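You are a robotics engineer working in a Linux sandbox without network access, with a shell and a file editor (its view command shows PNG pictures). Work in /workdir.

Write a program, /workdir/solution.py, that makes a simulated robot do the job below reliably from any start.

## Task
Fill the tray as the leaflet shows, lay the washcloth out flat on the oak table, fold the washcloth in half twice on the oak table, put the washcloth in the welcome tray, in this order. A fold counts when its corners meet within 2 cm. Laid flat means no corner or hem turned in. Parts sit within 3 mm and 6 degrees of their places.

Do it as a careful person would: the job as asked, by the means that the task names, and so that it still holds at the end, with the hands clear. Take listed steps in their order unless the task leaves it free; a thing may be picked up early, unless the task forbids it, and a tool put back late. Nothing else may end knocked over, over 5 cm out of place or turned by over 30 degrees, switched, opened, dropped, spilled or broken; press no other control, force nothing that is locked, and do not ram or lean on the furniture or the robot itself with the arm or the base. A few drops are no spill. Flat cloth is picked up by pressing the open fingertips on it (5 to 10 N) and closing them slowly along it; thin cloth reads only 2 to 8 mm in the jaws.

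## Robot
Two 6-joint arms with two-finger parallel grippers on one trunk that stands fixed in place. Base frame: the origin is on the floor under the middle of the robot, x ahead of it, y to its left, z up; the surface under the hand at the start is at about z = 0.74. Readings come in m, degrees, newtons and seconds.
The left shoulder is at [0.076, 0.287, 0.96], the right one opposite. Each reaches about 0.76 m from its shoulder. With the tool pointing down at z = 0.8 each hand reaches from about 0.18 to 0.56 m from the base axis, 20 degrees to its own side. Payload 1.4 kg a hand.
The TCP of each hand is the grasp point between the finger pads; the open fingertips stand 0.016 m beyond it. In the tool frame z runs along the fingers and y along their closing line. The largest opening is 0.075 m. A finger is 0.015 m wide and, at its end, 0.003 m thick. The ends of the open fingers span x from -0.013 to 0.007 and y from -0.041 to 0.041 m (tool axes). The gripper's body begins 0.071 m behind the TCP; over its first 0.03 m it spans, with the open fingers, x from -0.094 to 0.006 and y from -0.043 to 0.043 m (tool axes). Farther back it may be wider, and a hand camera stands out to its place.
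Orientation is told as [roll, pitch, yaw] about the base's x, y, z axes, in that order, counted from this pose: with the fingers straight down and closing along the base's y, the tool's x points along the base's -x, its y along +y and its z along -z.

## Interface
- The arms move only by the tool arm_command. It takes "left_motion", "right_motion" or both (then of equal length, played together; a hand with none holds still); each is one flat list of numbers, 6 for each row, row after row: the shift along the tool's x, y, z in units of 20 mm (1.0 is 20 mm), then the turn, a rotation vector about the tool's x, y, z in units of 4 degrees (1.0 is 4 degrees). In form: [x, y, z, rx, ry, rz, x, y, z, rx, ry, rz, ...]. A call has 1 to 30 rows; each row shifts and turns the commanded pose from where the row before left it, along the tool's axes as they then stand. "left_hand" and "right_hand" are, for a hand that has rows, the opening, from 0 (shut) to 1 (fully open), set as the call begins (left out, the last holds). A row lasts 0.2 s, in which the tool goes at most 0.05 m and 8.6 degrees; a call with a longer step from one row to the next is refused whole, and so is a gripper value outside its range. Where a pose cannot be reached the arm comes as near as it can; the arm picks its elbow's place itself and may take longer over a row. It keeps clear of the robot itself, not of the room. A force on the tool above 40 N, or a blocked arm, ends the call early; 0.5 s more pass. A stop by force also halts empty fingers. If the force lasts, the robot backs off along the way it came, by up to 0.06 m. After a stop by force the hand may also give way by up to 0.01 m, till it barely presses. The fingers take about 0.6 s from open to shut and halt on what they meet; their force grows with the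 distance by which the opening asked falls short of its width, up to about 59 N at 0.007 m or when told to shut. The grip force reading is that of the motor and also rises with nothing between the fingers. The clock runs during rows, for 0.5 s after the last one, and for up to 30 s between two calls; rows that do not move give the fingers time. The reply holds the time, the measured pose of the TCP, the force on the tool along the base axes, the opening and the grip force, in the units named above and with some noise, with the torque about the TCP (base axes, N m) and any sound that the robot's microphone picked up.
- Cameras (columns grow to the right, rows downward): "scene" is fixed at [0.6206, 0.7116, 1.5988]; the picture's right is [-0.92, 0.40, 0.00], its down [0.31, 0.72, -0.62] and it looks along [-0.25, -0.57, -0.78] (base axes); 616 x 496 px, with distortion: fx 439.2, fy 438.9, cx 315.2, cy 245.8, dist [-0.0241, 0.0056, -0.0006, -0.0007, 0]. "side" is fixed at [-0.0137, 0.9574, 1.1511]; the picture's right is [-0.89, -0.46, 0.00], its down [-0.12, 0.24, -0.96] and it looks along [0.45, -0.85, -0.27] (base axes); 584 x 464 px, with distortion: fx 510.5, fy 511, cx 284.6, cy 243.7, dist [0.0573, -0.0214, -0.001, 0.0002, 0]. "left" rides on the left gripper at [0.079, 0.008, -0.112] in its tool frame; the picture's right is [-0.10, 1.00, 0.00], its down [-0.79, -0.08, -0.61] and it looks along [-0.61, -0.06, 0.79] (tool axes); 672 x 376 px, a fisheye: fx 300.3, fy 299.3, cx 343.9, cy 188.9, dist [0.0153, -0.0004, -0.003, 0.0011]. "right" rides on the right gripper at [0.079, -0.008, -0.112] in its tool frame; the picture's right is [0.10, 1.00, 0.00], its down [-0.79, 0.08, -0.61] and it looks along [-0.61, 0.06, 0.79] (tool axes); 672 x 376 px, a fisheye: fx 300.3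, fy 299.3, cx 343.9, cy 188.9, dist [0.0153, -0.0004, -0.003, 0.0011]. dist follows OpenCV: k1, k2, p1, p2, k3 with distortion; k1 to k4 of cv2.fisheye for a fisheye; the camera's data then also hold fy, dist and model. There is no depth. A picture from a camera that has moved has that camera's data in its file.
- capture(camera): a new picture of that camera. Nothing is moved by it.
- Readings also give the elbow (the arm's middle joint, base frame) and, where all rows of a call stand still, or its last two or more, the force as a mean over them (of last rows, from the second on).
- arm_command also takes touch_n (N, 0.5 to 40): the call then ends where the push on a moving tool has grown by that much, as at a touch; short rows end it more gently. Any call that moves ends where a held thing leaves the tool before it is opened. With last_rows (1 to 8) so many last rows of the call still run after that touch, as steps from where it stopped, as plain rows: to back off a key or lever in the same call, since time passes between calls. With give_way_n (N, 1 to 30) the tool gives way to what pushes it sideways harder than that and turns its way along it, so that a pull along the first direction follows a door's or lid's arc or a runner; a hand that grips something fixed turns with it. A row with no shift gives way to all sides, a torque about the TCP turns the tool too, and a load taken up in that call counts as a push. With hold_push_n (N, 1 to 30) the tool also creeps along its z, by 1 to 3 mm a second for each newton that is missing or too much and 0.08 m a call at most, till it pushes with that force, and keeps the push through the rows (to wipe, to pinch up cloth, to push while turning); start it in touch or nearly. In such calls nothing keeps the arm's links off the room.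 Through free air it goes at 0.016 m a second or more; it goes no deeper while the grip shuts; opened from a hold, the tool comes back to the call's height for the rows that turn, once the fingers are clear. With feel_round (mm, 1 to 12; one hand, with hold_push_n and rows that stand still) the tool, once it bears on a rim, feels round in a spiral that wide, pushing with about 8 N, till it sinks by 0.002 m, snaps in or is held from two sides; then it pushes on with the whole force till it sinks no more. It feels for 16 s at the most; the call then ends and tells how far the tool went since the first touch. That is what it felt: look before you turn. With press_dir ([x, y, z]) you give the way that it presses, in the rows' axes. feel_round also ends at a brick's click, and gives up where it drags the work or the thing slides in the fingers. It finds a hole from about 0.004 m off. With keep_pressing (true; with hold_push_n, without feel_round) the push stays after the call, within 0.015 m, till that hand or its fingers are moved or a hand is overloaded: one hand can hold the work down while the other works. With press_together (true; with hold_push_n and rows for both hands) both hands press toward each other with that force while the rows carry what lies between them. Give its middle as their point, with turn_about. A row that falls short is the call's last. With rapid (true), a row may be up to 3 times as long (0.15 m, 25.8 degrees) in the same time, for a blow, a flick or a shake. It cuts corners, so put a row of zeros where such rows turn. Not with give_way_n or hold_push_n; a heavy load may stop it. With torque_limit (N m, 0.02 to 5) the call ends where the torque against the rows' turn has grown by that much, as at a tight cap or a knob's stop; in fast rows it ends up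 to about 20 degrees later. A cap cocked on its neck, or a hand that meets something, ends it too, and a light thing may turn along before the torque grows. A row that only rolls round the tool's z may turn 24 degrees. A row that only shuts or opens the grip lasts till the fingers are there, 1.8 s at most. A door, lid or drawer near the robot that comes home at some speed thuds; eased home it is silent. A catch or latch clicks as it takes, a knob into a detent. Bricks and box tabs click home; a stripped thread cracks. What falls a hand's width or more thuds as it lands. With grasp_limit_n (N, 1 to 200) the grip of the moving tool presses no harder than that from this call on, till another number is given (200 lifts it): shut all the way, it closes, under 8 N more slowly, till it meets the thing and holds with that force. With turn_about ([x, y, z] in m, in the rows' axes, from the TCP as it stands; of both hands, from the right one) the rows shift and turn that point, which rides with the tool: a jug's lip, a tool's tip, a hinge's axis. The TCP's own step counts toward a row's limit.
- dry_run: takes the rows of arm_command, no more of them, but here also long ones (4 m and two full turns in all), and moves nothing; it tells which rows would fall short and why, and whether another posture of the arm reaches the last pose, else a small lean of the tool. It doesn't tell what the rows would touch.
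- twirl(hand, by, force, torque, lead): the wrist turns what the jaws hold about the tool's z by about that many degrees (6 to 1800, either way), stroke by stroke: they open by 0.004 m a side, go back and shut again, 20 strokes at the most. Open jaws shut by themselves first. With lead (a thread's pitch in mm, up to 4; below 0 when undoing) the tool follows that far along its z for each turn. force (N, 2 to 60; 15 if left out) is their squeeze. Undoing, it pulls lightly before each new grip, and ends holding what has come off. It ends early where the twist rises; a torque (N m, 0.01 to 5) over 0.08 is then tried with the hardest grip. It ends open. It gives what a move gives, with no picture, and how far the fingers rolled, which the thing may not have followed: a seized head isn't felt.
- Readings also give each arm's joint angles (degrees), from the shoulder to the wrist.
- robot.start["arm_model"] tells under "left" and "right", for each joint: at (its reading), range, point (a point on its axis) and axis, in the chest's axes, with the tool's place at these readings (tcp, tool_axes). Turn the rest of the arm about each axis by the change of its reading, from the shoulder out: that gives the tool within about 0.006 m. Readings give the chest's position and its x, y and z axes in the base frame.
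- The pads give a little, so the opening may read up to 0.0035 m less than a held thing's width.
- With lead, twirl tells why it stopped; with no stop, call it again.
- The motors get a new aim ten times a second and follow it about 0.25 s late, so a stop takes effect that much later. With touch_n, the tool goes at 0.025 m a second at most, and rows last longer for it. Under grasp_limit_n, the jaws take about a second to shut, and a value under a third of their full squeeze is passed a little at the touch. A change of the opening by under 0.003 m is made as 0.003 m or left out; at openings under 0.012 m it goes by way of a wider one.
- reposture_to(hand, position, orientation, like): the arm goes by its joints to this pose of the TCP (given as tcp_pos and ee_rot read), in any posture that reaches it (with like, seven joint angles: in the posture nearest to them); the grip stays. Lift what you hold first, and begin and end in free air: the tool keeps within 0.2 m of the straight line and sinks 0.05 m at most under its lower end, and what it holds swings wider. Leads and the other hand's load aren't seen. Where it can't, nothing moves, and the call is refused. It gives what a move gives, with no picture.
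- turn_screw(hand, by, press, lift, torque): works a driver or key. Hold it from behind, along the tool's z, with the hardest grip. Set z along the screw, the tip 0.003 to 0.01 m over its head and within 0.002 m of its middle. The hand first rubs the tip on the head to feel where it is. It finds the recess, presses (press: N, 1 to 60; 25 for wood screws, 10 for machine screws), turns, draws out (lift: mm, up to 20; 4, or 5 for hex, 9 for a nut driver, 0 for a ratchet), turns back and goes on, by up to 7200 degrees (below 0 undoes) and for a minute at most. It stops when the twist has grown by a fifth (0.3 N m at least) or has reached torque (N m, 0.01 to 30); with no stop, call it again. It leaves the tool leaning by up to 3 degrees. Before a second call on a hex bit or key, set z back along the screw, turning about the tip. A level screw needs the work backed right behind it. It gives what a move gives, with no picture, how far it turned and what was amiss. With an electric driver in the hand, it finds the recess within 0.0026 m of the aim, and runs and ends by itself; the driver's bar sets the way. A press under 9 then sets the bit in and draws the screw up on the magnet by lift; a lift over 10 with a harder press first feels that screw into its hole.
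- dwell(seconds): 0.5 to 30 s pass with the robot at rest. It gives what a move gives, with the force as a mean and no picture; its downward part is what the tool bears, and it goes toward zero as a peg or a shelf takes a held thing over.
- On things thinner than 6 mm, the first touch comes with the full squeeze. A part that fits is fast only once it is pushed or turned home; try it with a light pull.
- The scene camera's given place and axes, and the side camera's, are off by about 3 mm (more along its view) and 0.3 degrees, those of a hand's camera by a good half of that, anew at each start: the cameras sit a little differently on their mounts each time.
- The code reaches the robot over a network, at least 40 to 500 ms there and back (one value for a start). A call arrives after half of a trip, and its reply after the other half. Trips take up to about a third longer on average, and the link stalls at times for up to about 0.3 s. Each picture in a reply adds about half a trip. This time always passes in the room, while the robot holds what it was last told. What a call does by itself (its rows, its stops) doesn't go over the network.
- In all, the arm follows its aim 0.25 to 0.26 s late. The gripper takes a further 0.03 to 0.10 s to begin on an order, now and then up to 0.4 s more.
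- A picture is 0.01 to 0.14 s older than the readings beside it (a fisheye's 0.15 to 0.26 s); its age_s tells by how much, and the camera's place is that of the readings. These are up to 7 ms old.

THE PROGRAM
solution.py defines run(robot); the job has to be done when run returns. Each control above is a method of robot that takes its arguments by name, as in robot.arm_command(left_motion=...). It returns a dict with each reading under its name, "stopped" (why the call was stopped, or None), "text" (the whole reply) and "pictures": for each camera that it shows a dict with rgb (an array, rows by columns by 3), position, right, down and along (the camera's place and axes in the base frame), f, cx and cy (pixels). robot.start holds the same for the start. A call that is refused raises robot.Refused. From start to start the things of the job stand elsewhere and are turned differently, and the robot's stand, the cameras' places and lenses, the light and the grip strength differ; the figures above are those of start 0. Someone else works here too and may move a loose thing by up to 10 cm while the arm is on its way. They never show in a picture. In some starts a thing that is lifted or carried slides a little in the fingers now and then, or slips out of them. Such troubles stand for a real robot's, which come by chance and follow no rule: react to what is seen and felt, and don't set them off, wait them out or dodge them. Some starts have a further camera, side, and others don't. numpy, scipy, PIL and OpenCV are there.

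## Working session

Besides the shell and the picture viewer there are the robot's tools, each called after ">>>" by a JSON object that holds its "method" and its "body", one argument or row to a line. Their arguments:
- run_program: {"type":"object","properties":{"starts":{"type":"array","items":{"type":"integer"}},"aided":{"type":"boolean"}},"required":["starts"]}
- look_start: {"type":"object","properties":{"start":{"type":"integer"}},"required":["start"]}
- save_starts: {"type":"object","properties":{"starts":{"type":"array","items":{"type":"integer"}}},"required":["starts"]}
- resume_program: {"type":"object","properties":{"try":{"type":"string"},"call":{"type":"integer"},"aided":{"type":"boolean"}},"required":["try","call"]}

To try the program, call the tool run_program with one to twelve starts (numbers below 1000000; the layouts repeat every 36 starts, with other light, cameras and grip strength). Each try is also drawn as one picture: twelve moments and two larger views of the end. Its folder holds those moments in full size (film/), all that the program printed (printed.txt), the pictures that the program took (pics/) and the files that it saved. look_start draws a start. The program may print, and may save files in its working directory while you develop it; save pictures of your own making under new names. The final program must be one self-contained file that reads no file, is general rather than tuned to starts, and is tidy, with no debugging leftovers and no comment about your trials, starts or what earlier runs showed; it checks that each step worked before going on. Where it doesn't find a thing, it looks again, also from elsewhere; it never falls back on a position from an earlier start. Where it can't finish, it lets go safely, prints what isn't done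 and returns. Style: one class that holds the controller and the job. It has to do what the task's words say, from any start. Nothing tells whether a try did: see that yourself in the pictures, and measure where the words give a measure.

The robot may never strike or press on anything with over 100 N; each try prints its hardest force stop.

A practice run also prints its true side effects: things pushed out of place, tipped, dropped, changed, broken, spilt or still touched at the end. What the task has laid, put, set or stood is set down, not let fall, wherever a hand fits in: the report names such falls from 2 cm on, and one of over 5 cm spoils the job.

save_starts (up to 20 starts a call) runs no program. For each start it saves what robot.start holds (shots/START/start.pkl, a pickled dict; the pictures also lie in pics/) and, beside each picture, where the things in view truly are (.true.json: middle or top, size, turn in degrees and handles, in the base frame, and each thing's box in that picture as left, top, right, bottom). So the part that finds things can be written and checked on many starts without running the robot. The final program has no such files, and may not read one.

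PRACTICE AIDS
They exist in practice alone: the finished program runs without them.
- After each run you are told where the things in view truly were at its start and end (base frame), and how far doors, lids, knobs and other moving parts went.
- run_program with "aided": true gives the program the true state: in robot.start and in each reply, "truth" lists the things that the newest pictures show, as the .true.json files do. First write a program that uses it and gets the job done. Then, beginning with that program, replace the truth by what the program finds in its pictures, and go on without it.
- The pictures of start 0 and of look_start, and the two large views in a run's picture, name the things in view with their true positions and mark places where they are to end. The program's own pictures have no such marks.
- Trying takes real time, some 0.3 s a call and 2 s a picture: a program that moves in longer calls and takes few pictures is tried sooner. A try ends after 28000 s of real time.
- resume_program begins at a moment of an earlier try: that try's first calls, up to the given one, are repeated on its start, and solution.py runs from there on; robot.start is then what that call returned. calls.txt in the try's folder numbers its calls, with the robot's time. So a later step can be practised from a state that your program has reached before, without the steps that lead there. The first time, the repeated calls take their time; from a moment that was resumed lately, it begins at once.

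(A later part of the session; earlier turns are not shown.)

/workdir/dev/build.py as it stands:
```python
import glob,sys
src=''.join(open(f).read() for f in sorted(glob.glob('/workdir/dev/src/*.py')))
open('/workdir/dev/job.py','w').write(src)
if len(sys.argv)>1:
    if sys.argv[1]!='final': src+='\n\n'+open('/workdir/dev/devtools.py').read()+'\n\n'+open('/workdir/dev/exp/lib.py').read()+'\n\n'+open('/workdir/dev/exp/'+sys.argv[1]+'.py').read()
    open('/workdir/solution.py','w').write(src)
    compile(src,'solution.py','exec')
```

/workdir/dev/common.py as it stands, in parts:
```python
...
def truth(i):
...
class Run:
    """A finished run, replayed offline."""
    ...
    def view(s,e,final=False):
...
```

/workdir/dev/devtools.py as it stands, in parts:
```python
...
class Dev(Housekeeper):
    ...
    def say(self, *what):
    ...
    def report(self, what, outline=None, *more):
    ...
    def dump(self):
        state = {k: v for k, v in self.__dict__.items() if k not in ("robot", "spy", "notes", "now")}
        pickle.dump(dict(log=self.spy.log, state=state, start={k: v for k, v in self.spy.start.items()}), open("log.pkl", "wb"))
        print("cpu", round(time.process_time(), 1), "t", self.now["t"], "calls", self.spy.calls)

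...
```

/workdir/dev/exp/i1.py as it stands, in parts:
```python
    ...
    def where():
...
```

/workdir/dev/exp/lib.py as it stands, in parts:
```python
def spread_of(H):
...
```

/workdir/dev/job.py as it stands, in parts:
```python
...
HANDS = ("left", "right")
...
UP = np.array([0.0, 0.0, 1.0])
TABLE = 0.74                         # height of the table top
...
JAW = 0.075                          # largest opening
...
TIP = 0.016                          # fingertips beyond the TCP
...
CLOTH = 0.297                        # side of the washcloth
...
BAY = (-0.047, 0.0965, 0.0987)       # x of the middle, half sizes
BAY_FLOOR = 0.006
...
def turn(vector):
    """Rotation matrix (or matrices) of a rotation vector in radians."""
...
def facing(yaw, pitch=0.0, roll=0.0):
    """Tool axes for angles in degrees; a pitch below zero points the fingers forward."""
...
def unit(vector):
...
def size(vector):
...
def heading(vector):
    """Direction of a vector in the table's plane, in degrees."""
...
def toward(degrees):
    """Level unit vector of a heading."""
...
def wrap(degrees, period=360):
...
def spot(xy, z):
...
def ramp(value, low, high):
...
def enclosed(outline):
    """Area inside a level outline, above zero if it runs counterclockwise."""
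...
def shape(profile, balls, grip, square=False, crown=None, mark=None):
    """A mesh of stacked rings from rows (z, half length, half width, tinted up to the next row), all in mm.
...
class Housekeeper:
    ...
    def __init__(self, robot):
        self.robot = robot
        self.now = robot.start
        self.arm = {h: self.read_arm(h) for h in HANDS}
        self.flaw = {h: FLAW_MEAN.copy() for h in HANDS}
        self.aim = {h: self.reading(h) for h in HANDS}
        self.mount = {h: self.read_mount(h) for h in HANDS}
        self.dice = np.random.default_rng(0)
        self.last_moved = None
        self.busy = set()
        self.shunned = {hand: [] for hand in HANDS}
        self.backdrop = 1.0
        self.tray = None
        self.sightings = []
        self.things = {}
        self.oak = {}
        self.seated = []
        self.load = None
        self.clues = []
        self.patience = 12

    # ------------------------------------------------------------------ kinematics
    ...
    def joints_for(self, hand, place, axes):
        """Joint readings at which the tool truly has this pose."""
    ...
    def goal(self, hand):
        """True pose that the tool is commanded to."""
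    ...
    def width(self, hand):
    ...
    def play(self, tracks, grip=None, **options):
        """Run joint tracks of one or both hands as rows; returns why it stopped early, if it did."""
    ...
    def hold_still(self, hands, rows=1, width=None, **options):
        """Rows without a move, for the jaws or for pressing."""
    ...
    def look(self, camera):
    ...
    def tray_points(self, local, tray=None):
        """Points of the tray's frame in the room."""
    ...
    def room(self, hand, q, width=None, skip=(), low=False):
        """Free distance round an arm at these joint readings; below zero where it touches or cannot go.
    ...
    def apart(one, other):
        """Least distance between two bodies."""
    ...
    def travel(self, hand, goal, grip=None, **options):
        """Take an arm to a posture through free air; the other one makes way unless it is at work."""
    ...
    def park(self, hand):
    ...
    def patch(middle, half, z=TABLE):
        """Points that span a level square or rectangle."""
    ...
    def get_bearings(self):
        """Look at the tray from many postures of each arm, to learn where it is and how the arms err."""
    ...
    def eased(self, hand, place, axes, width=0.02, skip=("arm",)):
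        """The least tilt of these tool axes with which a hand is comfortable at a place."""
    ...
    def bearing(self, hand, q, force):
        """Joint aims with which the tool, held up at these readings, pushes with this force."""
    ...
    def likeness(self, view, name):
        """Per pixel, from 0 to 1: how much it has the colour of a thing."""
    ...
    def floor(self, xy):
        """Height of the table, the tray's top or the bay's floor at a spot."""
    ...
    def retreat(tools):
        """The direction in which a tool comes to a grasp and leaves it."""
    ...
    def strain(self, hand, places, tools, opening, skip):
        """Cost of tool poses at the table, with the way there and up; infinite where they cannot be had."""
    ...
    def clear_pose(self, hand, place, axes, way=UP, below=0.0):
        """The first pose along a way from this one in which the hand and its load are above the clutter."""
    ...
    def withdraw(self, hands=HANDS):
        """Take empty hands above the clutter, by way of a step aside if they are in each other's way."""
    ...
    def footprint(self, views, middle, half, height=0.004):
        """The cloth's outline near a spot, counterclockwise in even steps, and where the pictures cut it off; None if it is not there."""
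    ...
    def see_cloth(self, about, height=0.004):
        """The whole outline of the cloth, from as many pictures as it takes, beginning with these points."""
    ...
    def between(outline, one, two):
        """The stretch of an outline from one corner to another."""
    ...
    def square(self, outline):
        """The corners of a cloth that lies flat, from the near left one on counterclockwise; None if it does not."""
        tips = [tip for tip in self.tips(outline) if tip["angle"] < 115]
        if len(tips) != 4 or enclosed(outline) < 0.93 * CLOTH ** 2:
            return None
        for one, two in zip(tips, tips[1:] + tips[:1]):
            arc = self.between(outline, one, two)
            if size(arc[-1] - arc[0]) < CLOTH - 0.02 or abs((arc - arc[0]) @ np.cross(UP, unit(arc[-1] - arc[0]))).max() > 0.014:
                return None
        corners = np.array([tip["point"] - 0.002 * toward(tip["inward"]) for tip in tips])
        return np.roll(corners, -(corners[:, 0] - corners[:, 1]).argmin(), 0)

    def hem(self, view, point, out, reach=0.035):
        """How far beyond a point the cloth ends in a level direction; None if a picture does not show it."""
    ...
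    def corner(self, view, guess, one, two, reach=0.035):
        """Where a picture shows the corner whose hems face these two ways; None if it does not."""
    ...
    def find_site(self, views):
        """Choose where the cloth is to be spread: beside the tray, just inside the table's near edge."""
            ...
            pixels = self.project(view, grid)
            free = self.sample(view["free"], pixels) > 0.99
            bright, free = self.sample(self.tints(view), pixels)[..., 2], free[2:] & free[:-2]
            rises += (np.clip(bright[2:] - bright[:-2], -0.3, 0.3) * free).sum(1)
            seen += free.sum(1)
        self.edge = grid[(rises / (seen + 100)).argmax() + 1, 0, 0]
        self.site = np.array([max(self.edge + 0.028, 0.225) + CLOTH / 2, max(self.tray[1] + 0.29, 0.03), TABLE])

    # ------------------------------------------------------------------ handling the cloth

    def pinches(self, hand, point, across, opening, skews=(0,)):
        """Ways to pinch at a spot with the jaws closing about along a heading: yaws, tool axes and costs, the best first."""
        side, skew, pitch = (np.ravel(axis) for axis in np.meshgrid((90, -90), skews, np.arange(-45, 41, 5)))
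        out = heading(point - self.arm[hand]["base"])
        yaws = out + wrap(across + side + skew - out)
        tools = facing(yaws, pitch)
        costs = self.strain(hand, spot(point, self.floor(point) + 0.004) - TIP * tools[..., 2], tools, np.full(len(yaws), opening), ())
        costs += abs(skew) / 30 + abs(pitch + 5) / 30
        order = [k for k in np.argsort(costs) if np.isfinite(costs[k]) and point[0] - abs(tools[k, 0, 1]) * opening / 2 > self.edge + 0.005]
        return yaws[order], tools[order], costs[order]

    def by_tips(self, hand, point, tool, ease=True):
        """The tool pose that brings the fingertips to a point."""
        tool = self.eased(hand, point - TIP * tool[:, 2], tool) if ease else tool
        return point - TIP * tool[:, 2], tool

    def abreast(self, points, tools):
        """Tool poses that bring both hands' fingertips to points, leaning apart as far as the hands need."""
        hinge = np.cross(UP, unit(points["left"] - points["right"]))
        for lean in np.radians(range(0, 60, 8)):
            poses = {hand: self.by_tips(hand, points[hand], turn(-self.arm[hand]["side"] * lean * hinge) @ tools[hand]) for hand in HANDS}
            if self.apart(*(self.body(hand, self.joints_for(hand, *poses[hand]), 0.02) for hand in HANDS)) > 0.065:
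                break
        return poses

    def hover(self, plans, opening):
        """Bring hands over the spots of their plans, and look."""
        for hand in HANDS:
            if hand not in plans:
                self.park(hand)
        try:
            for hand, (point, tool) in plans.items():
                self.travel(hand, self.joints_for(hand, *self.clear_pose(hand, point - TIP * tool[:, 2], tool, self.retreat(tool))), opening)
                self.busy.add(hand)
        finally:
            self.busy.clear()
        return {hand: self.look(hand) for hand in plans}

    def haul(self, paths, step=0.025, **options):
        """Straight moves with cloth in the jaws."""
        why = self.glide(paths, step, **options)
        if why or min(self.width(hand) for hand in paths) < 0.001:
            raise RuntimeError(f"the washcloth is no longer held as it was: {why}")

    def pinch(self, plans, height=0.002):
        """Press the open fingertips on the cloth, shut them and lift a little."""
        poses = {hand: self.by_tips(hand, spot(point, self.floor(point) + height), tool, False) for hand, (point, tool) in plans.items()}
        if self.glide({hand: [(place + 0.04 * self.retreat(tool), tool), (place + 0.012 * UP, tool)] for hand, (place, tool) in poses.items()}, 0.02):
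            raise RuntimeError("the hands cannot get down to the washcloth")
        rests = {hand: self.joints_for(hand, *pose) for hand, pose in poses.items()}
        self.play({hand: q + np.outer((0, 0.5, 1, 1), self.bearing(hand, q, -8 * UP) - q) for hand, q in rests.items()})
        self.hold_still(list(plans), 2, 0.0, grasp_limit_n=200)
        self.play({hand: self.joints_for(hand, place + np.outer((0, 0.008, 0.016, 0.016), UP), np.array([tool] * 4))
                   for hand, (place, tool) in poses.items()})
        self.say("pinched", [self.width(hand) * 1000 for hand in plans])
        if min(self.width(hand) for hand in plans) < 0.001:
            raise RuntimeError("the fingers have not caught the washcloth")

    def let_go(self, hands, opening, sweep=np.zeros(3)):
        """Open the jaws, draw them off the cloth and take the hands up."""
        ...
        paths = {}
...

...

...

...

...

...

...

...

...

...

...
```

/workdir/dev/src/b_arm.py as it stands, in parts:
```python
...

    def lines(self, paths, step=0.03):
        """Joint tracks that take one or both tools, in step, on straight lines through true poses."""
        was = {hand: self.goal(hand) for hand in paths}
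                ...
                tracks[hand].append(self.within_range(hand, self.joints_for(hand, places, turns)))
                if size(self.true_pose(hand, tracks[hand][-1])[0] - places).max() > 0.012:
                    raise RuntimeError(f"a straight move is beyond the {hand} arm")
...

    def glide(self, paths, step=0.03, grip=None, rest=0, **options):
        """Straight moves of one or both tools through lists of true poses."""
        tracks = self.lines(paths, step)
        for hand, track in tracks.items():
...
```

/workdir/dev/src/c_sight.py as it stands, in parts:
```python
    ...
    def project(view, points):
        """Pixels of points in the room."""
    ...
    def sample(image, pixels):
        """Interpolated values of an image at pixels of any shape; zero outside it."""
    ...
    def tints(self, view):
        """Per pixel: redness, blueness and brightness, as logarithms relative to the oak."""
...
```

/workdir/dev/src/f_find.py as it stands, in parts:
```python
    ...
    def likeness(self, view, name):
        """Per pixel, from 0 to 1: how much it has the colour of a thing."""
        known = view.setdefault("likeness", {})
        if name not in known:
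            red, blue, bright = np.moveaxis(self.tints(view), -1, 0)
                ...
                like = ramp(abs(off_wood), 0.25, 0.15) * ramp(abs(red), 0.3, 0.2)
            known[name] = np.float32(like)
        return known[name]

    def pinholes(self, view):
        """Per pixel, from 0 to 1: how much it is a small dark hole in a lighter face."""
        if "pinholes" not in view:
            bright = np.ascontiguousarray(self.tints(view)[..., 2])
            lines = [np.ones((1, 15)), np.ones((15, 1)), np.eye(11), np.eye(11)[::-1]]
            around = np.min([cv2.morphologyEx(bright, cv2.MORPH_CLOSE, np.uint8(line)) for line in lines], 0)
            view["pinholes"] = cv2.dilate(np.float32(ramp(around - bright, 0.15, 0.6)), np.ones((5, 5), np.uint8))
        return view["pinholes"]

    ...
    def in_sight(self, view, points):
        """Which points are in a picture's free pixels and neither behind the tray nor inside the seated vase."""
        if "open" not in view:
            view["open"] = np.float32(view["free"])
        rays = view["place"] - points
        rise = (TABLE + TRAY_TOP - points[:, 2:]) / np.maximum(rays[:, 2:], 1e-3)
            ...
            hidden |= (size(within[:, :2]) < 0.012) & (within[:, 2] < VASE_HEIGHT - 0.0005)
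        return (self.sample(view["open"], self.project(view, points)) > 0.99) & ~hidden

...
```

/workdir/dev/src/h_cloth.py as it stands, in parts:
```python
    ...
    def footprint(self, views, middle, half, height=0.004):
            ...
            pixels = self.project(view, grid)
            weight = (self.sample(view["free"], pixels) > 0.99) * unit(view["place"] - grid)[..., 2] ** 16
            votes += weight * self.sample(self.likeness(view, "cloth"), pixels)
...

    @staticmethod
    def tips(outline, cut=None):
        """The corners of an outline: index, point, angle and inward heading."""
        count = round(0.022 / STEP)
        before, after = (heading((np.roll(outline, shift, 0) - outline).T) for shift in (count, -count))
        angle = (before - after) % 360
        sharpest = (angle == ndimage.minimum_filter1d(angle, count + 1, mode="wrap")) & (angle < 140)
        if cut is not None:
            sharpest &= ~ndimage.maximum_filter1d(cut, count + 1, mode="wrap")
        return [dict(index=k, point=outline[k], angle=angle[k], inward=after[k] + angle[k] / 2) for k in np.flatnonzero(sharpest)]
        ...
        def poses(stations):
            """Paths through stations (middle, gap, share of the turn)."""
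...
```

View /workdir/v/a.png

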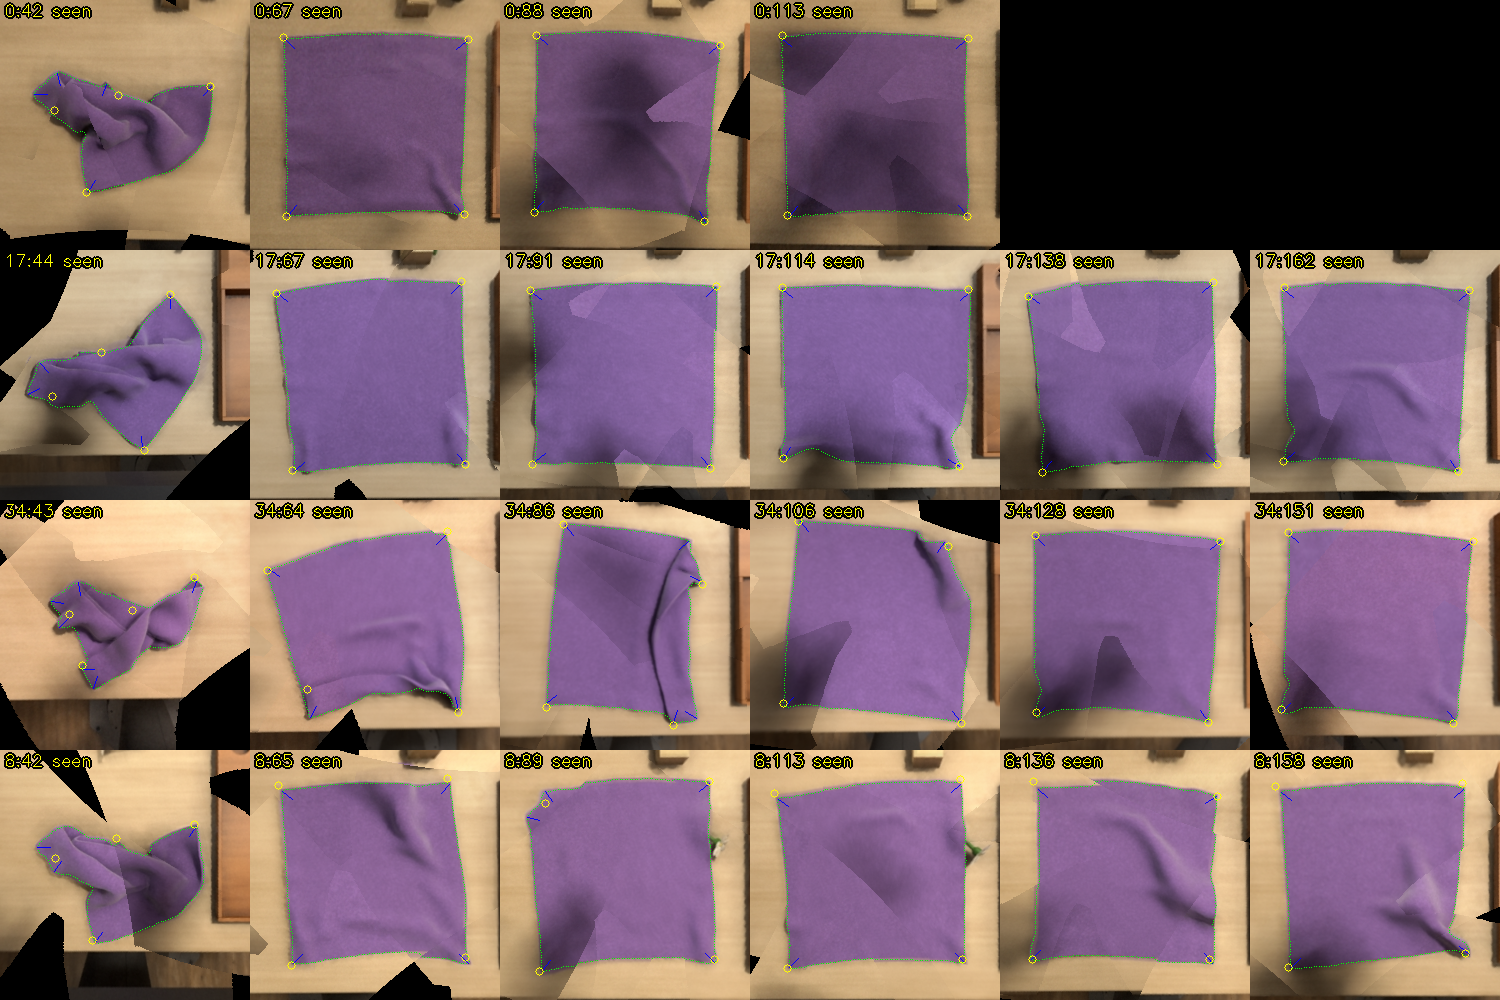

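```bash
cd /workdir/dev; cp -r src src_ctx6; cat > t45.py <<'E'
from common import *
for i in range(36):
    T=truth(i); tx,ty=np.array(T['welcome tray top']['top'][:2])+[.047,0]
    yc=max(ty+.29,.03); x0=max(tx-.203+.028,.225)
    ins=[]
    for k,t in T.items():
        if 'centre' in t and k not in('washcloth','welcome tray') and t['centre'][2]>.74 and t['centre'][0]<x0+.34 and t['centre'][0]>.15 and abs(t['centre'][1]-yc)<.2: ins.append(f"{k.split()[-1] if 'flask' not in k else k[:5]}({t['centre'][0]-x0:.2f},{t['centre'][1]-yc:.2f})")
    b=T.get('flower block')
    print(i,round(tx,2),round(ty,2),'cloth',(np.array(T['washcloth']['centre'][:2])-[x0+.15,yc]).round(2),*ins)
E
python3 t45.py
```

```text
0 0.38 -0.18 cloth [-0.    0.03]
1 0.48 -0.22 cloth [-0.01 -0.04]
2 0.38 -0.32 cloth [ 0.   -0.05] lotio(0.06,-0.13) vase(0.28,-0.19)
3 0.38 -0.28 cloth [-0.07 -0.02] flower(0.26,-0.02) block(0.31,-0.08)
4 0.38 -0.18 cloth [-0.04  0.05] flower(0.22,-0.01)
5 0.48 -0.28 cloth [-0.03  0.02] flower(0.25,0.11)
6 0.43 -0.22 cloth [ 0.02 -0.03] flower(0.22,-0.03)
7 0.38 -0.32 cloth [-0.06 -0.03] vase(0.24,-0.11) flower(0.30,0.07)
8 0.38 -0.28 cloth [-0.06 -0.04] flower(0.28,-0.05)
9 0.38 -0.22 cloth [-0.04  0.03] vase(0.17,-0.14) flower(0.31,-0.10)
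10 0.38 -0.28 cloth [-0.05 -0.04] vase(0.27,0.05) block(0.33,-0.06)
11 0.38 -0.22 cloth [-0.05 -0.03] vase(0.33,0.03)
12 0.43 -0.12 cloth [0.02 0.01]
13 0.38 -0.22 cloth [-0.07 -0.02] vase(0.14,-0.13) flower(0.34,0.07)
14 0.38 -0.12 cloth [-0.09 -0.02] vase(0.26,0.07) flower(0.27,-0.01)
15 0.38 -0.32 cloth [-0.08 -0.07] vase(0.29,-0.01)
16 0.43 -0.22 cloth [ 0.06 -0.03]
17 0.38 -0.18 cloth [-0.06 -0.01] flower(0.32,-0.11)
18 0.43 -0.28 cloth [-0.03 -0.02] vase(0.24,0.06)
19 0.38 -0.18 cloth [0.   0.06] flower(0.27,-0.13)
20 0.43 -0.18 cloth [-0.01  0.  ] vase(0.29,-0.07) flower(0.27,0.10)
21 0.38 -0.18 cloth [-0.    0.06] flower(0.28,0.03) block(0.24,0.02)
22 0.48 -0.22 cloth [-0.01  0.07] vase(0.08,-0.08)
23 0.43 -0.28 cloth [0.   0.02]
24 0.48 -0.18 cloth [0.02 0.03]
25 0.38 -0.28 cloth [-0.05 -0.05] flower(0.29,0.04)
26 0.43 -0.22 cloth [0.04 0.06] vase(0.27,-0.04)
27 0.43 -0.18 cloth [0.02 0.05] vase(0.31,-0.03) flower(0.11,-0.14)
28 0.48 -0.28 cloth [-0.04 -0.06] vase(0.29,-0.09)
29 0.43 -0.22 cloth [-0.07  0.02] soap(0.16,-0.13) flower(0.31,0.05)
30 0.43 -0.22 cloth [-0.01 -0.05] vase(0.29,-0.07) block(0.33,-0.00)
31 0.48 -0.28 cloth [-0.05 -0.01] vase(0.24,0.06)
32 0.38 -0.18 cloth [-0.07 -0.02] vase(0.26,0.06) flower(0.27,-0.06) block(0.29,-0.06)
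33 0.43 -0.18 cloth [-0.01 -0.05]
34 0.43 -0.28 cloth [-0.06  0.03]
35 0.43 -0.22 cloth [0.01 0.06] vase(0.26,-0.13)
```

```bash
cd /workdir/dev; python3 - <<'E'
import re
def sub(f,a,b,n=1):
    s=open(f).read(); assert s.count(a)>=1,(f,a); open(f,'w').write(s.replace(a,b) if n==0 else s.replace(a,b,n))
# tolerance of straight moves
sub('src/b_arm.py','''    def lines(self, paths, step=0.03):
        """Joint tracks that take one or both tools, in step, on straight lines through true poses."""''','''    def lines(self, paths, step, stray):
        """Joint tracks that take one or both tools, in step, on straight lines through true poses, or within stray of them."""''')
sub('src/b_arm.py','- places).max() > 0.012:','- places).max() > stray:')
sub('src/b_arm.py','def glide(self, paths, step=0.03, grip=None, rest=0, **options):','def glide(self, paths, step=0.03, grip=None, rest=0, stray=0.012, **options):')
sub('src/b_arm.py','self.lines(paths, step)','self.lines(paths, step, stray)')
# memory
sub('src/f_find.py','''        known = view.setdefault("likeness", {})
        if name not in known:''','''        if view.get("sought") != name:''')
sub('src/f_find.py','''            known[name] = np.float32(like)
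        return known[name]''','''            view.update(sought=name, likeness=np.float32(like))
        return view["likeness"]''')
sub('src/f_find.py','''        if "pinholes" not in view:
            bright = np.ascontiguousarray(self.tints(view)[..., 2])
            lines = [np.ones((1, 15)), np.ones((15, 1)), np.eye(11), np.eye(11)[::-1]]
            around = np.min([cv2.morphologyEx(bright, cv2.MORPH_CLOSE, np.uint8(line)) for line in lines], 0)
            view["pinholes"] = cv2.dilate(np.float32(ramp(around - bright, 0.15, 0.6)), np.ones((5, 5), np.uint8))
        return view["pinholes"]''','''        bright = np.ascontiguousarray(self.tints(view)[..., 2])
        lines = [np.ones((1, 15)), np.ones((15, 1)), np.eye(11), np.eye(11)[::-1]]
        around = np.min([cv2.morphologyEx(bright, cv2.MORPH_CLOSE, np.uint8(line)) for line in lines], 0)
        return cv2.dilate(np.float32(ramp(around - bright, 0.15, 0.6)), np.ones((5, 5), np.uint8))''')
sub('src/f_find.py','''        if "open" not in view:
            view["open"] = np.float32(view["free"])
''','')
sub('src/f_find.py','''        return (self.sample(view["open"], self.project(view, points)) > 0.99) & ~hidden''','''        return self.clear(view, self.project(view, points)) & ~hidden''')
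sub('src/c_sight.py','''    @staticmethod
    def level_grid''','''    @staticmethod
    def clear(view, pixels):
        """Which of these pixels show the room."""
        limit = np.array(view["free"].shape[::-1]) - 1
        column, row = np.moveaxis(np.clip(np.round(pixels), 0, limit).astype(int), -1, 0)
        return view["free"][row, column] & ((pixels >= 0) & (pixels <= limit)).all(-1)

    @staticmethod
    def level_grid''')
for f in ('src/c_sight.py','src/f_find.py','src/h_cloth.py'):
    s=open(f).read()
    s=s.replace('(self.sample(view["free"], pixels) > 0.99)','self.clear(view, pixels)').replace('self.sample(view["free"], pixels) > 0.99','self.clear(view, pixels)')
    open(f,'w').write(s)
sub('devtools.py','''print("cpu", round(time.process_time(), 1),''','''print("cpu", round(time.process_time()), "MB", __import__("resource").getrusage(0).ru_maxrss // 1024,''')
E
grep -n 'view\["free"\]' src/*.py | cut -c1-150; grep -n "likeness" src/*.py | cut -c1-170
```

```text
src/c_sight.py:15:        view["free"] = np.ones(picture["rgb"].shape[:2], bool)
src/c_sight.py:22:            view["free"] = self.free_pixels(camera, view.setdefault("width", self.width(camera)))
src/c_sight.py:87:        limit = np.array(view["free"].shape[::-1]) - 1
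src/c_sight.py:89:        return view["free"][row, column] & ((pixels >= 0) & (pixels <= limit)).all(-1)
src/c_sight.py:145:        return [slope @ np.float32(mix) * view["free"][..., None] for mix in ([0.4, 0.45, 0.15], [1.3, -1.7, -0.1])]
src/f_find.py:69:            cover = np.zeros(view["free"].shape, np.float32)
src/f_find.py:4:    def likeness(self, view, name):
src/f_find.py:26:            view.update(sought=name, likeness=np.float32(like))
src/f_find.py:27:        return view["likeness"]
src/f_find.py:101:                response *= 0.2 + 0.8 * self.sample(self.likeness(view, name), inner - 1.5 * normals)
src/f_find.py:146:                filled += areas @ self.sample(self.likeness(view, name), self.project(view, facets)), areas.sum()
src/f_find.py:181:            like = self.pinholes(view) if name == "block" else self.likeness(view, name)
src/h_cloth.py:11:            votes += weight * self.sample(self.likeness(view, "cloth"), pixels)
src/h_cloth.py:86:        like, free = self.sample(self.likeness(view, "cloth"), pixels) > 0.5, self.clear(view, pixels)
```

```bash
cd /workdir/dev; python3 - <<'E'
s=open('src/h_cloth.py').read()
head=s[:s.index('    # ------------------------------------------------------------------ handling the cloth')]
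head=head.replace('''        """The corners of a cloth that lies flat, from the near left one on counterclockwise; None if it does not."""
        tips = [tip for tip in self.tips(outline) if tip["angle"] < 115]
        if len(tips) != 4 or enclosed(outline) < 0.93 * CLOTH ** 2:
            return None
        for one, two in zip(tips, tips[1:] + tips[:1]):
            arc = self.between(outline, one, two)
            if size(arc[-1] - arc[0]) < CLOTH - 0.02 or abs((arc - arc[0]) @ np.cross(UP, unit(arc[-1] - arc[0]))).max() > 0.014:
                return None
        corners = np.array([tip["point"] - 0.002 * toward(tip["inward"]) for tip in tips])
        return np.roll(corners, -(corners[:, 0] - corners[:, 1]).argmin(), 0)
''','''        """The corners of a cloth that lies open, from the near left one on counterclockwise, and how far it is from flat."""
        tips = [tip for tip in self.tips(outline) if tip["angle"] < 115]
        if len(tips) != 4:
            return None, np.inf
        faults = [(1 - enclosed(outline) / CLOTH ** 2) * CLOTH]
        for one, two in zip(tips, tips[1:] + tips[:1]):
            arc = self.between(outline, one, two)
            faults += [CLOTH - size(arc[-1] - arc[0]), 1.3 * abs((arc - arc[0]) @ np.cross(UP, unit(arc[-1] - arc[0]))).max()]
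        corners = np.array([tip["point"] - 0.002 * toward(tip["inward"]) for tip in tips])
        return np.roll(corners, -(corners[:, 0] - corners[:, 1]).argmin(), 0), max(faults)

    def tip_again(self, view, known):
        """The point at which to pinch a corner, from a closer picture; the corner may stand up from the table."""
        tips = []
        for height in (0.006, 0.022, 0.04):
            outline, cut = self.footprint([view], known["point"], 0.09, height)
            tips += [(size((tip["point"] - known["point"])[:2]) + abs(wrap(tip["inward"] - known["inward"])) / 3000 + height / 2, tip)
                     for tip in ([] if outline is None else self.tips(outline, cut))]
        _, tip = min(tips + [(0.05, known)], key=lambda pair: pair[0])
        point = tip["point"] + 0.022 * toward(tip["inward"])
        if self.sample(self.likeness(view, "cloth"), self.project(view, point[None]))[0] < 0.5:
            raise RuntimeError("the washcloth's corner is not where it was")
        self.say("tip again", tip is not known, (tip["point"] - known["point"]) * 1000)
        return point

    def box(self, outline):
        """Middle, forward and leftward directions and half sizes of the rectangle round an outline."""
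        middle, _, angle = cv2.minAreaRect(np.float32(outline[:, :2]))
        ahead = toward(wrap(angle, 90))
        left = np.cross(UP, ahead)
        return spot(middle, TABLE), ahead, left, np.ptp(outline @ ahead) / 2, np.ptp(outline @ left) / 2
''')
body='''    # ------------------------------------------------------------------ handling the cloth

    def pinches(self, hand, point, across, opening, skews=(0,)):
        """Ways to pinch at a spot with the jaws closing about along a heading, the best first."""
        side, skew, pitch = (np.ravel(axis) for axis in np.meshgrid((90, -90), skews, np.arange(-45, 41, 5)))
        out = heading(point - self.arm[hand]["base"])
        yaws = out + wrap(across + side + skew - out)
        tools = facing(yaws, pitch)
        costs = self.strain(hand, spot(point, self.floor(point) + 0.004) - TIP * tools[..., 2], tools, np.full(len(yaws), opening), ())
        costs += abs(skew) / 30 + abs(pitch + 5) / 30
        return [dict(hand=hand, point=point, yaw=yaws[k], tool=tools[k], cost=costs[k]) for k in np.argsort(costs)
                if np.isfinite(costs[k]) and point[0] - abs(tools[k, 0, 1]) * opening / 2 > self.edge + 0.005]

    def pair(self, options, opening):
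        """The easiest two of these pinches, one for each hand, in which the hands keep apart; None if there are none."""
        best, bodies = {}, []
        for hand in HANDS:
            best[hand] = sorted(options[hand], key=lambda option: option["cost"])[:25]
            if not best[hand]:
                return None
            points, tools = (np.array([option[key] for option in best[hand]]) for key in ("point", "tool"))
            places = points - TIP * tools[..., 2]
            bodies.append(self.body(hand, np.stack([self.joints_for(hand, places + far * self.retreat(tools), tools) for far in (0, 0.1)], 1), opening))
        gaps = self.apart((bodies[0][0][:, None], bodies[0][1]), bodies[1]).min(-1)
        costs = np.where(gaps > 0.065, np.add.outer(*([option["cost"] for option in best[hand]] for hand in HANDS)), np.inf)
        choice = np.unravel_index(costs.argmin(), costs.shape)
        return {hand: best[hand][k] for hand, k in zip(HANDS, choice)} if np.isfinite(costs.min()) else None

    def by_tips(self, hand, point, tool, ease=True):
        """The tool pose that brings the fingertips to a point."""
        tool = self.eased(hand, point - TIP * tool[:, 2], tool) if ease else tool
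        return point - TIP * tool[:, 2], tool

    def clearance(self, poses, width):
        """Distance between the two arms at tool poses."""
        return self.apart(*(self.body(hand, self.joints_for(hand, *poses[hand]), width) for hand in HANDS))

    def abreast(self, points, tools):
        """Tool poses that bring both hands' fingertips to points, leaning apart as far as the hands need."""
        hinge = np.cross(UP, unit(points["left"] - points["right"]))
        for lean in np.radians(range(0, 60, 8)):
            poses = {hand: self.by_tips(hand, points[hand], turn(-self.arm[hand]["side"] * lean * hinge) @ tools[hand]) for hand in HANDS}
            if self.clearance(poses, 0.02) > 0.065:
                break
        return poses

    def hover(self, grips, opening):
        """Bring hands over the spots of their pinches, and look."""
        for hand in HANDS:
            if hand not in grips:
                self.park(hand)
        for aside in np.arange(0, 0.07, 0.015):
            poses = {hand: self.clear_pose(hand, grip["point"] - TIP * grip["tool"][:, 2] - [0, aside * self.arm[hand]["side"], 0],
                                           grip["tool"], self.retreat(grip["tool"])) for hand, grip in grips.items()}
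            if len(poses) < 2 or self.clearance(poses, JAW) > 0.06:
                break
        try:
            for hand, pose in poses.items():
                self.travel(hand, self.joints_for(hand, *pose), opening)
                self.busy.add(hand)
        finally:
            self.busy.clear()
        return {hand: self.look(hand) for hand in grips}

    def haul(self, paths, step=0.025, **options):
        """Straight moves with cloth in the jaws."""
        why = self.glide(paths, step, stray=0.06, **options)
        if why or min(self.width(hand) for hand in paths) < 0.001:
            raise RuntimeError(f"the washcloth is no longer held as it was: {why}")

    def press(self, grips, height, force):
        """Press the fingertips on the cloth; returns the tool poses at which they meet it."""
        poses = {hand: self.by_tips(hand, spot(grip["point"], self.floor(grip["point"]) + height), grip["tool"], False) for hand, grip in grips.items()}
        if self.glide({hand: [(place + 0.04 * self.retreat(tool), tool), (place + 0.012 * UP, tool)] for hand, (place, tool) in poses.items()},
                      0.02, stray=0.03):
            raise RuntimeError("the hands cannot get down to the washcloth")
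        rests = {hand: self.joints_for(hand, *pose) for hand, pose in poses.items()}
        self.play({hand: q + np.outer((0, 0.5, 1, 1), self.bearing(hand, q, -force * UP) - q) for hand, q in rests.items()})
        return poses

    def pinch(self, grips, height=0.002, force=8):
        """Press the open fingertips on the cloth, shut them and lift a little."""
        poses = self.press(grips, height, force)
        self.hold_still(list(grips), 2, 0.0, grasp_limit_n=200)
        self.play({hand: self.joints_for(hand, place + np.outer((0, 0.008, 0.016, 0.016), UP), np.array([tool] * 4))
                   for hand, (place, tool) in poses.items()})
        self.say("pinched", [round(self.width(hand) * 1000, 1) for hand in grips])
        if min(self.width(hand) for hand in grips) < 0.001:
            raise RuntimeError("the fingers have not caught the washcloth")

    def let_go(self, hands, opening, sweep=np.zeros(3)):
        """Open the jaws, draw them off the cloth and take the hands up."""
        self.hold_still(hands, 1, opening)
        paths = {}
        for hand in hands:
            place, tool = self.goal(hand)
            end = self.by_tips(hand, place + TIP * tool[:, 2] + sweep, tool)
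            paths[hand] = [end, self.clear_pose(hand, *end)]
        self.glide(paths, 0.015, stray=0.06)
        self.withdraw(hands)

    def abandon_cloth(self):
        """After a mishap: lower whatever part of the cloth is still held onto its site, and let go."""
        holding = [hand for hand in HANDS if 0.001 < self.width(hand) < 0.02]
        for hand in HANDS:
            if hand not in holding:
                self.hold_still([hand], 1, 0.06)
                self.withdraw([hand])
        if holding:
            points, tools = ({hand: self.goal(hand)[k] for hand in holding} for k in (0, 1))
            middle = np.mean(list(points.values()), 0)
            shift = spot(np.clip(middle - self.site, -0.08, 0.08) + self.site - middle, 0) * (middle[2] > TABLE + 0.1)
            for share in (1, 0):
                ends = {hand: spot(point + shift, self.floor(point + shift) + 0.012 + share * (point[2] - TABLE - 0.02)) for hand, point in points.items()}
                poses = self.abreast(ends, tools) if len(holding) == 2 else {hand: self.by_tips(hand, ends[hand], tools[hand]) for hand in holding}
                self.glide({hand: [pose] for hand, pose in poses.items()}, 0.02, stray=1)
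            self.let_go(holding, 0.06)

    def span(self, pose):
        """Distance between the two hands' fingertips, as they stand or as commanded."""
        left, right = (place + TIP * tool[:, 2] for place, tool in map(pose, HANDS))
        return size(left - right)

    # ------------------------------------------------------------------ laying the cloth out

    def plan_spread(self, one, two):
        """The easiest way to take a hem by its two corners and bring it square before the robot; None if there is none."""
        chord, plans = heading(two["point"] - one["point"]), []
        for hands, way in ((HANDS, -1), (HANDS[::-1], 1)):
            swing, options = wrap(90 * way - chord), {}
            if abs(swing) > 110:
                continue
            for hand, tip, diagonal in zip(hands, (one, two), (45, 135)):
                options[hand] = self.pinches(hand, tip["point"] + 0.022 * toward(tip["inward"]), tip["inward"] + 90, 0.06, range(-60, 61, 15))
                out = heading(self.site + [way * 0.13, -0.125 * self.arm[hand]["side"], 0] - self.arm[hand]["base"])
                for option in options[hand]:
                    off = option["yaw"] + swing + wrap(chord + diagonal - tip["inward"]) - out
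                    option.update(tip=tip, end=out + np.clip(off, -80, 80), cost=option["cost"] + max(abs(off) - 80, 0) / 15)
            grips = self.pair(options, 0.06)
            if grips:
                plans.append(dict(grips=grips, way=way, cost=sum(grip["cost"] for grip in grips.values()) + abs(swing) / 90 + 3 * (way > 0)))
        return min(plans, key=lambda plan: plan["cost"], default=None)

    def spread(self, grips, way, **_):
        """Lift the cloth by two corners, pull the hem between them straight, and lay the cloth out while drawing it along."""
        for hand, view in self.hover(grips, 0.06).items():
            grips[hand]["point"] = self.tip_again(view, grips[hand]["tip"])
        self.pinch(grips)
        first, line = (grips["left"]["point"] + grips["right"]["point"]) / 2, spot(grips["left"]["point"] - grips["right"]["point"], 0)

        def poses(stations):
            """Paths through stations (middle, gap, share of the turn)."""
            path = [self.abreast(
                {hand: middle - self.arm[hand]["side"] * gap / 2 * toward(90 + (1 - share) * wrap(heading(line) - 90)) for hand in HANDS},
                {hand: facing(grip["yaw"] + share * (grip["end"] - grip["yaw"]), -10) for hand, grip in grips.items()})
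                for middle, gap, share in stations]
            return {hand: [station[hand] for station in path] for hand in HANDS}

        top, gap = np.array([0.38, self.site[1], TABLE + 0.33]), min(size(line), 0.22)
        self.haul(poses([(spot(first + share * (top - first), TABLE + height), size(line) + share * (gap - size(line)), share)
                         for share, height in ((0, 0.07), (0.3, 0.16), (0.65, 0.25), (1, 0.33))]))
        while gap < 0.42 and self.span(self.goal) - self.span(self.pose) < 0.012:
            gap += 0.02
            self.haul(poses([(top, gap, 1)]), 0.01, rest=1)
        gap = self.span(self.pose) + 0.003
        self.say("taut", gap)
        run = 0.357 if way < 0 else min(0.357, self.site[0] - 0.07)
        stations = [(self.site + [way * (0.124 - share * run), 0, height], gap, 1) for share, height in (
            (1, 0.31), (0.93, 0.275), (0.735, 0.215), (0.37, 0.115), (0.09, 0.04), (0, 0.008))]
        self.haul(poses(stations[:1]), 0.02, rest=4)
        self.haul(poses(stations[1:]))
        self.let_go(HANDS, 0.06)

    def smooth(self, corners, ends):
        """Stroke two corners of the open cloth outward, so that its hems straighten; False if the hands cannot."""
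        outs = {hand: unit(corners[k] - corners.mean(0)) for hand, k in zip(HANDS, ends)}
        grips = self.pair({hand: self.pinches(hand, corners[k], 0, 0.012, range(-90, 90, 15)) for hand, k in zip(HANDS, ends)}, 0.012)
        if grips:
            for hand, grip in grips.items():
                grip["point"] = grip["point"] - 0.024 * outs[hand]
            self.hover(grips, 0.012)
            tracks = {}
            for hand, (place, tool) in self.press(grips, 0.004, 4).items():
                postures = self.joints_for(hand, place + np.outer((0.005, 0.01, 0.015, 0.02, 0.025, 0.025), outs[hand]), np.array([tool] * 6))
                tracks[hand] = np.array([self.bearing(hand, q, -4 * UP) for q in postures] + [postures[-1]])
            self.play(tracks)
            self.let_go(HANDS, 0.025)
        return bool(grips)

    def drag(self, point, across, stations, opening=0.06, height=0.004):
        """Pinch the cloth with one hand and draw it through stations; False if no hand can."""
        grips = [grip for hand in HANDS for grip in self.pinches(hand, point, across, opening, range(-75, 76, 15))[:1]]
        if grips:
            grip = min(grips, key=lambda grip: grip["cost"] + 8 * size((np.array(stations) - self.arm[grip["hand"]]["base"])[:, :2]).max())
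            hand = grip["hand"]
            self.hover({hand: grip}, opening)
            self.pinch({hand: grip}, height)
            self.haul({hand: [self.by_tips(hand, station, grip["tool"]) for station in stations]})
            self.let_go([hand], 0.06)
        return bool(grips)

    def nudge(self, outline, shift):
        """Draw the cloth along the table by its foremost part."""
        for k in np.argsort(-(outline @ unit(shift)))[:120:10]:
            point = outline[k] + 0.03 * unit(outline.mean(0) - outline[k])
            if self.drag(point, heading(shift), [spot(point + share * shift, self.floor(point + share * shift) + rise)
                                                 for share, rise in ((0, 0.03), (0.3, 0.025), (0.7, 0.02), (1, 0.012))]):
                return

    def tumble(self, outline):
        """Lift the cloth by its top layer near a corner, so that it hangs open, and lay it down again."""
        for tip in sorted(self.tips(outline), key=lambda tip: tip["angle"] + self.dice.uniform(0, 60)):
            point = tip["point"] + 0.045 * toward(tip["inward"])
            top = self.site + [0, -0.09, 0.42]
            stations = [spot(point + share * (top - point), TABLE + height) for share, height in ((0, 0.06), (0.4, 0.2), (0.8, 0.34), (1, 0.42))]
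            stations += [self.site + [0, y, height] for y, height in ((-0.02, 0.3), (0.08, 0.16), (0.16, 0.05), (0.18, 0.012))]
            self.say("tumble", point)
            if self.drag(point, tip["inward"] + 90, stations, 0.035, 0.008):
                return

    def flatten(self):
        """Lay the cloth out flat at its site; returns its corners."""
        last, before, strokes = None, 0, []
        for attempt in range(2 * self.patience):
            outline = self.see_cloth(self.patch(self.site, 0.17))
            (corners, fault), share = self.square(outline), enclosed(outline) / CLOTH ** 2
            self.report("seen", outline, fault)
            placed = fault < 0.04 and corners[:, 0].min() > self.edge + 0.005 and abs(heading(corners[3] - corners[0])) < 20
            if placed and fault < 0.012 + 0.001 * min(attempt, 8):
                return corners
            try:
                if placed and strokes:
                    self.say("smooth", self.smooth(corners, strokes.pop(0)))
                    continue
                hems = [(cost + self.dice.uniform(0, 0.15 * attempt), one, two) for cost, one, two in self.hems(outline)]
                plans = [(cost, self.plan_spread(one, two)) for cost, one, two in hems[:6]]
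                _, plan = min(((cost + 0.4 * share * plan["cost"], plan) for cost, plan in plans if plan), key=lambda pair: pair[0], default=(0, None))
                self.say("hems", " ".join(f"{c:.1f}/{p['cost'] if p else 99:.1f}" for c, p in plans))
                shift = self.site + [0.02, 0, 0] - spot((outline.min(0) + outline.max(0)) / 2, TABLE)
                stuck = last == "spread" and share < min(before + 0.05, 0.7) or attempt == 0 and self.folded
                before = share
                if last != "nudge" and not stuck and size(shift) > 0.03 and hems and not plans[0][1]:
                    last = "nudge"
                    self.say("nudge", shift)
                    self.nudge(outline, shift)
                elif plan and not stuck:
                    last, strokes = "spread", [(0, 1), (3, 2)]
                    self.say("spread", plan["way"], *[np.r_[g["tip"]["point"][:2] * 1000, g["yaw"], g["end"]].round() for g in plan["grips"].values()])
                    self.spread(**plan)
                else:
                    last = "tumble"
                    self.tumble(outline)
            except RuntimeError as trouble:
                self.say(trouble)
                self.abandon_cloth()
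        raise RuntimeError("the washcloth does not lie flat")

    # ------------------------------------------------------------------ folding and stowing the cloth

    def fold_over(self, corners):
        """Fold the flat cloth's near hem onto its far one, with a hand at each corner."""
        ahead, left = unit(corners[2:].sum(0) - corners[:2].sum(0)), unit(corners[0] - corners[1])
        near, far, out = dict(zip(HANDS, corners[:2])), dict(zip(HANDS, corners[:1:-1])), dict(zip(HANDS, (left, -left)))
        back, yaws = np.cross(UP, left), {hand: heading(left) - 90 + 90 * self.arm[hand]["side"] for hand in HANDS}
        grips = self.pair({hand: [grip for grip in self.pinches(hand, near[hand] - 0.017 * back - 0.018 * out[hand], heading(back), 0.048, (0, -15, 15))
                                  if abs(grip["yaw"] - yaws[hand]) < 20] for hand in HANDS}, 0.048)
        if not grips:
            raise RuntimeError("the washcloth's near corners are out of reach")
        for hand, view in self.hover(grips, 0.048).items():
            found = self.corner(view, near[hand], back, out[hand], 0.02)
            if found is None:
                raise RuntimeError("the washcloth's corner is not where it was")
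            grips[hand]["point"] = found - 0.017 * back - 0.018 * out[hand]
        self.pinch(grips)
        self.folded = True
        self.report("pinched")
        starts = {hand: grip["point"] for hand, grip in grips.items()}
        pull = np.clip(starts["left"][0] / 2 + starts["right"][0] / 2 - 0.26, 0, None) * ahead
        ends = {hand: far[hand] - pull - 0.053 * ahead - 0.018 * out[hand] for hand in HANDS}

        def path(stations):
            path = [self.abreast({hand: spot(starts[hand] - pull + share * (ends[hand] - starts[hand] + pull), TABLE + height) for hand in HANDS},
                                 {hand: facing(yaws[hand], -5) for hand in HANDS}) for share, height in stations]
            return {hand: [station[hand] for station in path] for hand in HANDS}

        self.haul(path(((0, 0.025), (0.1, 0.05), (0.3, 0.085), (0.5, 0.1), (0.7, 0.085))), 0.02)
        for hand in HANDS:
            found = self.corner(self.look(hand), far[hand] - pull - 0.013 * ahead, ahead, out[hand])
            self.say("far corner", hand, found)
            if found is not None:
                ends[hand] = found - 0.04 * ahead - 0.018 * out[hand]
        spare = size(ends["left"] - ends["right"]) - size(starts["left"] - starts["right"])
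        ends = {hand: ends[hand] - spare / 2 * out[hand] for hand in HANDS}
        self.haul(path(((0.9, 0.05), (1, 0.025), (1, 0.014))), 0.015)
        self.report("over")
        self.let_go(HANDS, 0.04, 0.04 * ahead + 0.02 * UP)

    def fold_across(self, outline):
        """Fold the right end of the once folded cloth onto its left end."""
        middle, ahead, left, depth, length = self.box(outline)
        hand, point = "left", middle - (length - 0.019) * left + 0.008 * UP
        grip = next((grip for grip in self.pinches(hand, point, heading(left), 0.054) if abs(grip["yaw"]) < 90), None)
        if not grip:
            raise RuntimeError("the washcloth's end is out of reach")
        beyond = self.hem(self.hover({hand: grip}, 0.054)[hand], point - 0.019 * left, -left, 0.02)
        if beyond is None:
            raise RuntimeError("the washcloth's end is not where it was")
        point = grip["point"] = point - beyond * left
        self.pinch({hand: grip}, 0.003)
        self.report("pinched")
        end = middle + (length - 0.036) * left

        def path(stations):
            return {hand: [self.by_tips(hand, spot(point + share * (end - point), TABLE + height), facing(heading(ahead), -5, -roll))
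                           for share, height, roll in stations]}

        self.haul(path(((0.1, 0.045, 0), (0.3, 0.085, 8), (0.5, 0.1, 16), (0.7, 0.085, 28))), 0.02)
        found = self.corner(self.look(hand), middle + length * left + depth * ahead + 0.008 * UP, ahead, left)
        self.say("far corner", found)
        if found is not None:
            end = found - depth * ahead - 0.036 * left
        self.haul(path(((0.9, 0.058, 40), (1, 0.034, 40), (1, 0.024, 40))), 0.015)
        self.report("over")
        self.let_go([hand], 0.04, 0.04 * left + 0.02 * UP)

    def stow(self, outline):
        """Take the folded cloth by its closed fold and draw it into the tray's bay."""
        middle, ahead, left, depth, length = self.box(outline)
        point, bay = middle - (length - 0.02) * left + 0.012 * UP, self.tray_points([BAY[0], 0, BAY_FLOOR])
        grips = [grip for hand in HANDS for grip in self.pinches(hand, point, heading(left), JAW, (0, -15, 15)) if abs(grip["yaw"]) < 90]
        if not grips:
            raise RuntimeError("the washcloth's fold is out of reach")
        grip = min(grips, key=lambda grip: grip["cost"] + 8 * size((bay - self.arm[grip["hand"]]["base"])[:2]))
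        hand = grip["hand"]
        beyond = self.hem(self.hover({hand: grip}, JAW)[hand], point - 0.02 * left, -left, 0.02)
        if beyond is None:
            raise RuntimeError("the washcloth's fold is not where it was")
        point = grip["point"] = point - beyond * left
        self.pinch({hand: grip}, 0.006)
        self.report("pinched")
        frame, square = turn([0, 0, self.tray[2]]), facing(np.degrees(self.tray[2]), -5)
        stations = [point + [-0.02, -0.03, 0.04]] + [bay + frame @ [0, y, z] for y, z in (
            (0.17, 0.08), (0.06, 0.08), (0, 0.06), (-0.04, 0.03), (-0.045, 0.008))]
        self.haul({hand: [self.by_tips(hand, station, square) for station in stations]}, 0.015)
        self.report("in")
        self.let_go([hand], 0.06)
'''
open('src/h_cloth.py','w').write(head+body)
s=open('src/a_head.py').read()
s=s.replace("        self.patience = 12\n","        self.folded = False\n        self.patience = 12\n"); open('src/a_head.py','w').write(s)
E
cat > exp/cloth.py <<'E'
def experiment(H):
    H.tag = "cal"
    H.patience = 5
    views = H.get_bearings()
    H.find_site(views)
    del views
    H.say("edge", H.edge, H.edge - H.tray[0], H.site)
    for cycle in range(2):
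        try:
            H.tag = "flatten"
            corners = H.flatten()
            print("flat", H.spy.truth["washcloth"]["lies_open"], "t", round(H.now["t"]), end=" ")
            H.tag = "fold1"
            H.fold_over(corners)
            outline = H.see_cloth(H.patch((0.43, H.site[1]), (0.1, 0.17)), 0.008)
            H.report("fold1", outline, np.array(H.box(outline)[3:])); print("fold1", spread_of(H)[:2], end=" ")
            H.tag = "fold2"
            H.fold_across(outline)
            outline = H.see_cloth(H.patch((0.43, H.site[1] + 0.07), 0.1), 0.012)
            H.report("fold2", outline, np.array(H.box(outline)[3:])); print("fold2", spread_of(H)[-1])
        except RuntimeError as trouble:
            print(trouble); H.say("TROUBLE", trouble)
            H.abandon_cloth()
            if cycle: return
    H.tag = "stow"
    H.stow(outline)
    outline = H.see_cloth(H.patch(H.tray_points([BAY[0], 0, 0]), 0.11), 0.018)
    H.report("stowed", outline, np.array(H.box(outline)[3:])); print("stowed", spread_of(H)[-1])
E
python3 build.py cloth; cat > t46.py <<'E'
from common import *
import job as jb, time
for name,n in (('023_start4',58),('023_start5',43),('023_start17',67),('023_start17',114),('023_start0',113),('023_start8',113),('023_start28',0)):
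    R=Run(name); H=R.H; H.say=print
    e=[e for e in R.log if 'outline' in e and e['n']>=n][0]; R.view(e['cloth_views'][0]); o=e['outline']
    c,f=H.square(o); print(name,n,f)
    t=time.time(); ps=[H.plan_spread(a,b) for _,a,b in H.hems(o)[:6]]; print([None if p is None else round(p['cost'],1) for p in ps],time.time()-t)
    if c is None:
        for k in (3,4):
            v=R.view(n+k)
            tip=min(H.tips(o),key=lambda t:jb.size((t['point']-v['tool'][0])[:2]))
            print(v['camera'],tip['point'],H.tip_again(v,tip))
    else:
        for ends in ((0,1),(3,2)):
            g=H.pair({h:H.pinches(h,c[k],0,.012,range(-90,90,15)) for h,k in zip(jb.HANDS,ends)},.012); print(g and [(round(x['yaw']),round(x['cost'],1)) for x in g.values()])
        left=jb.unit(c[0]-c[1]); back=np.cross(jb.UP,left)
        g=H.pair({h:[g for g in H.pinches(h,c[k]-.017*back-.018*left*(1-2*k),jb.heading(back),.048,(0,-15,15)) if abs(g['yaw']-(jb.heading(left)-180+180*k))<20] for k,h in enumerate(jb.HANDS)},.048)
        print('fold',g and [(round(x['yaw']),round(x['cost'],1),round(np.degrees(np.arcsin(x['tool'][2,0])))) for x in g.values()])
E
python3 t46.py
```

```text
023_start4 58 inf
[np.float64(3.8), np.float64(4.7), np.float64(2.6), np.float64(5.5), np.float64(4.0), np.float64(1.1)] 0.5726759433746338Traceback (most recent call last):
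  File "/workdir/dev/t46.py", line 11, in <module>
    tip=min(H.tips(o),key=lambda t:jb.size((t['point']-v['tool'][0])[:2]))
  File "/workdir/dev/t46.py", line 11, in <lambda>
    tip=min(H.tips(o),key=lambda t:jb.size((t['point']-v['tool'][0])[:2]))
                                                       ~^^^^^^^^
KeyError: 'tool'
```

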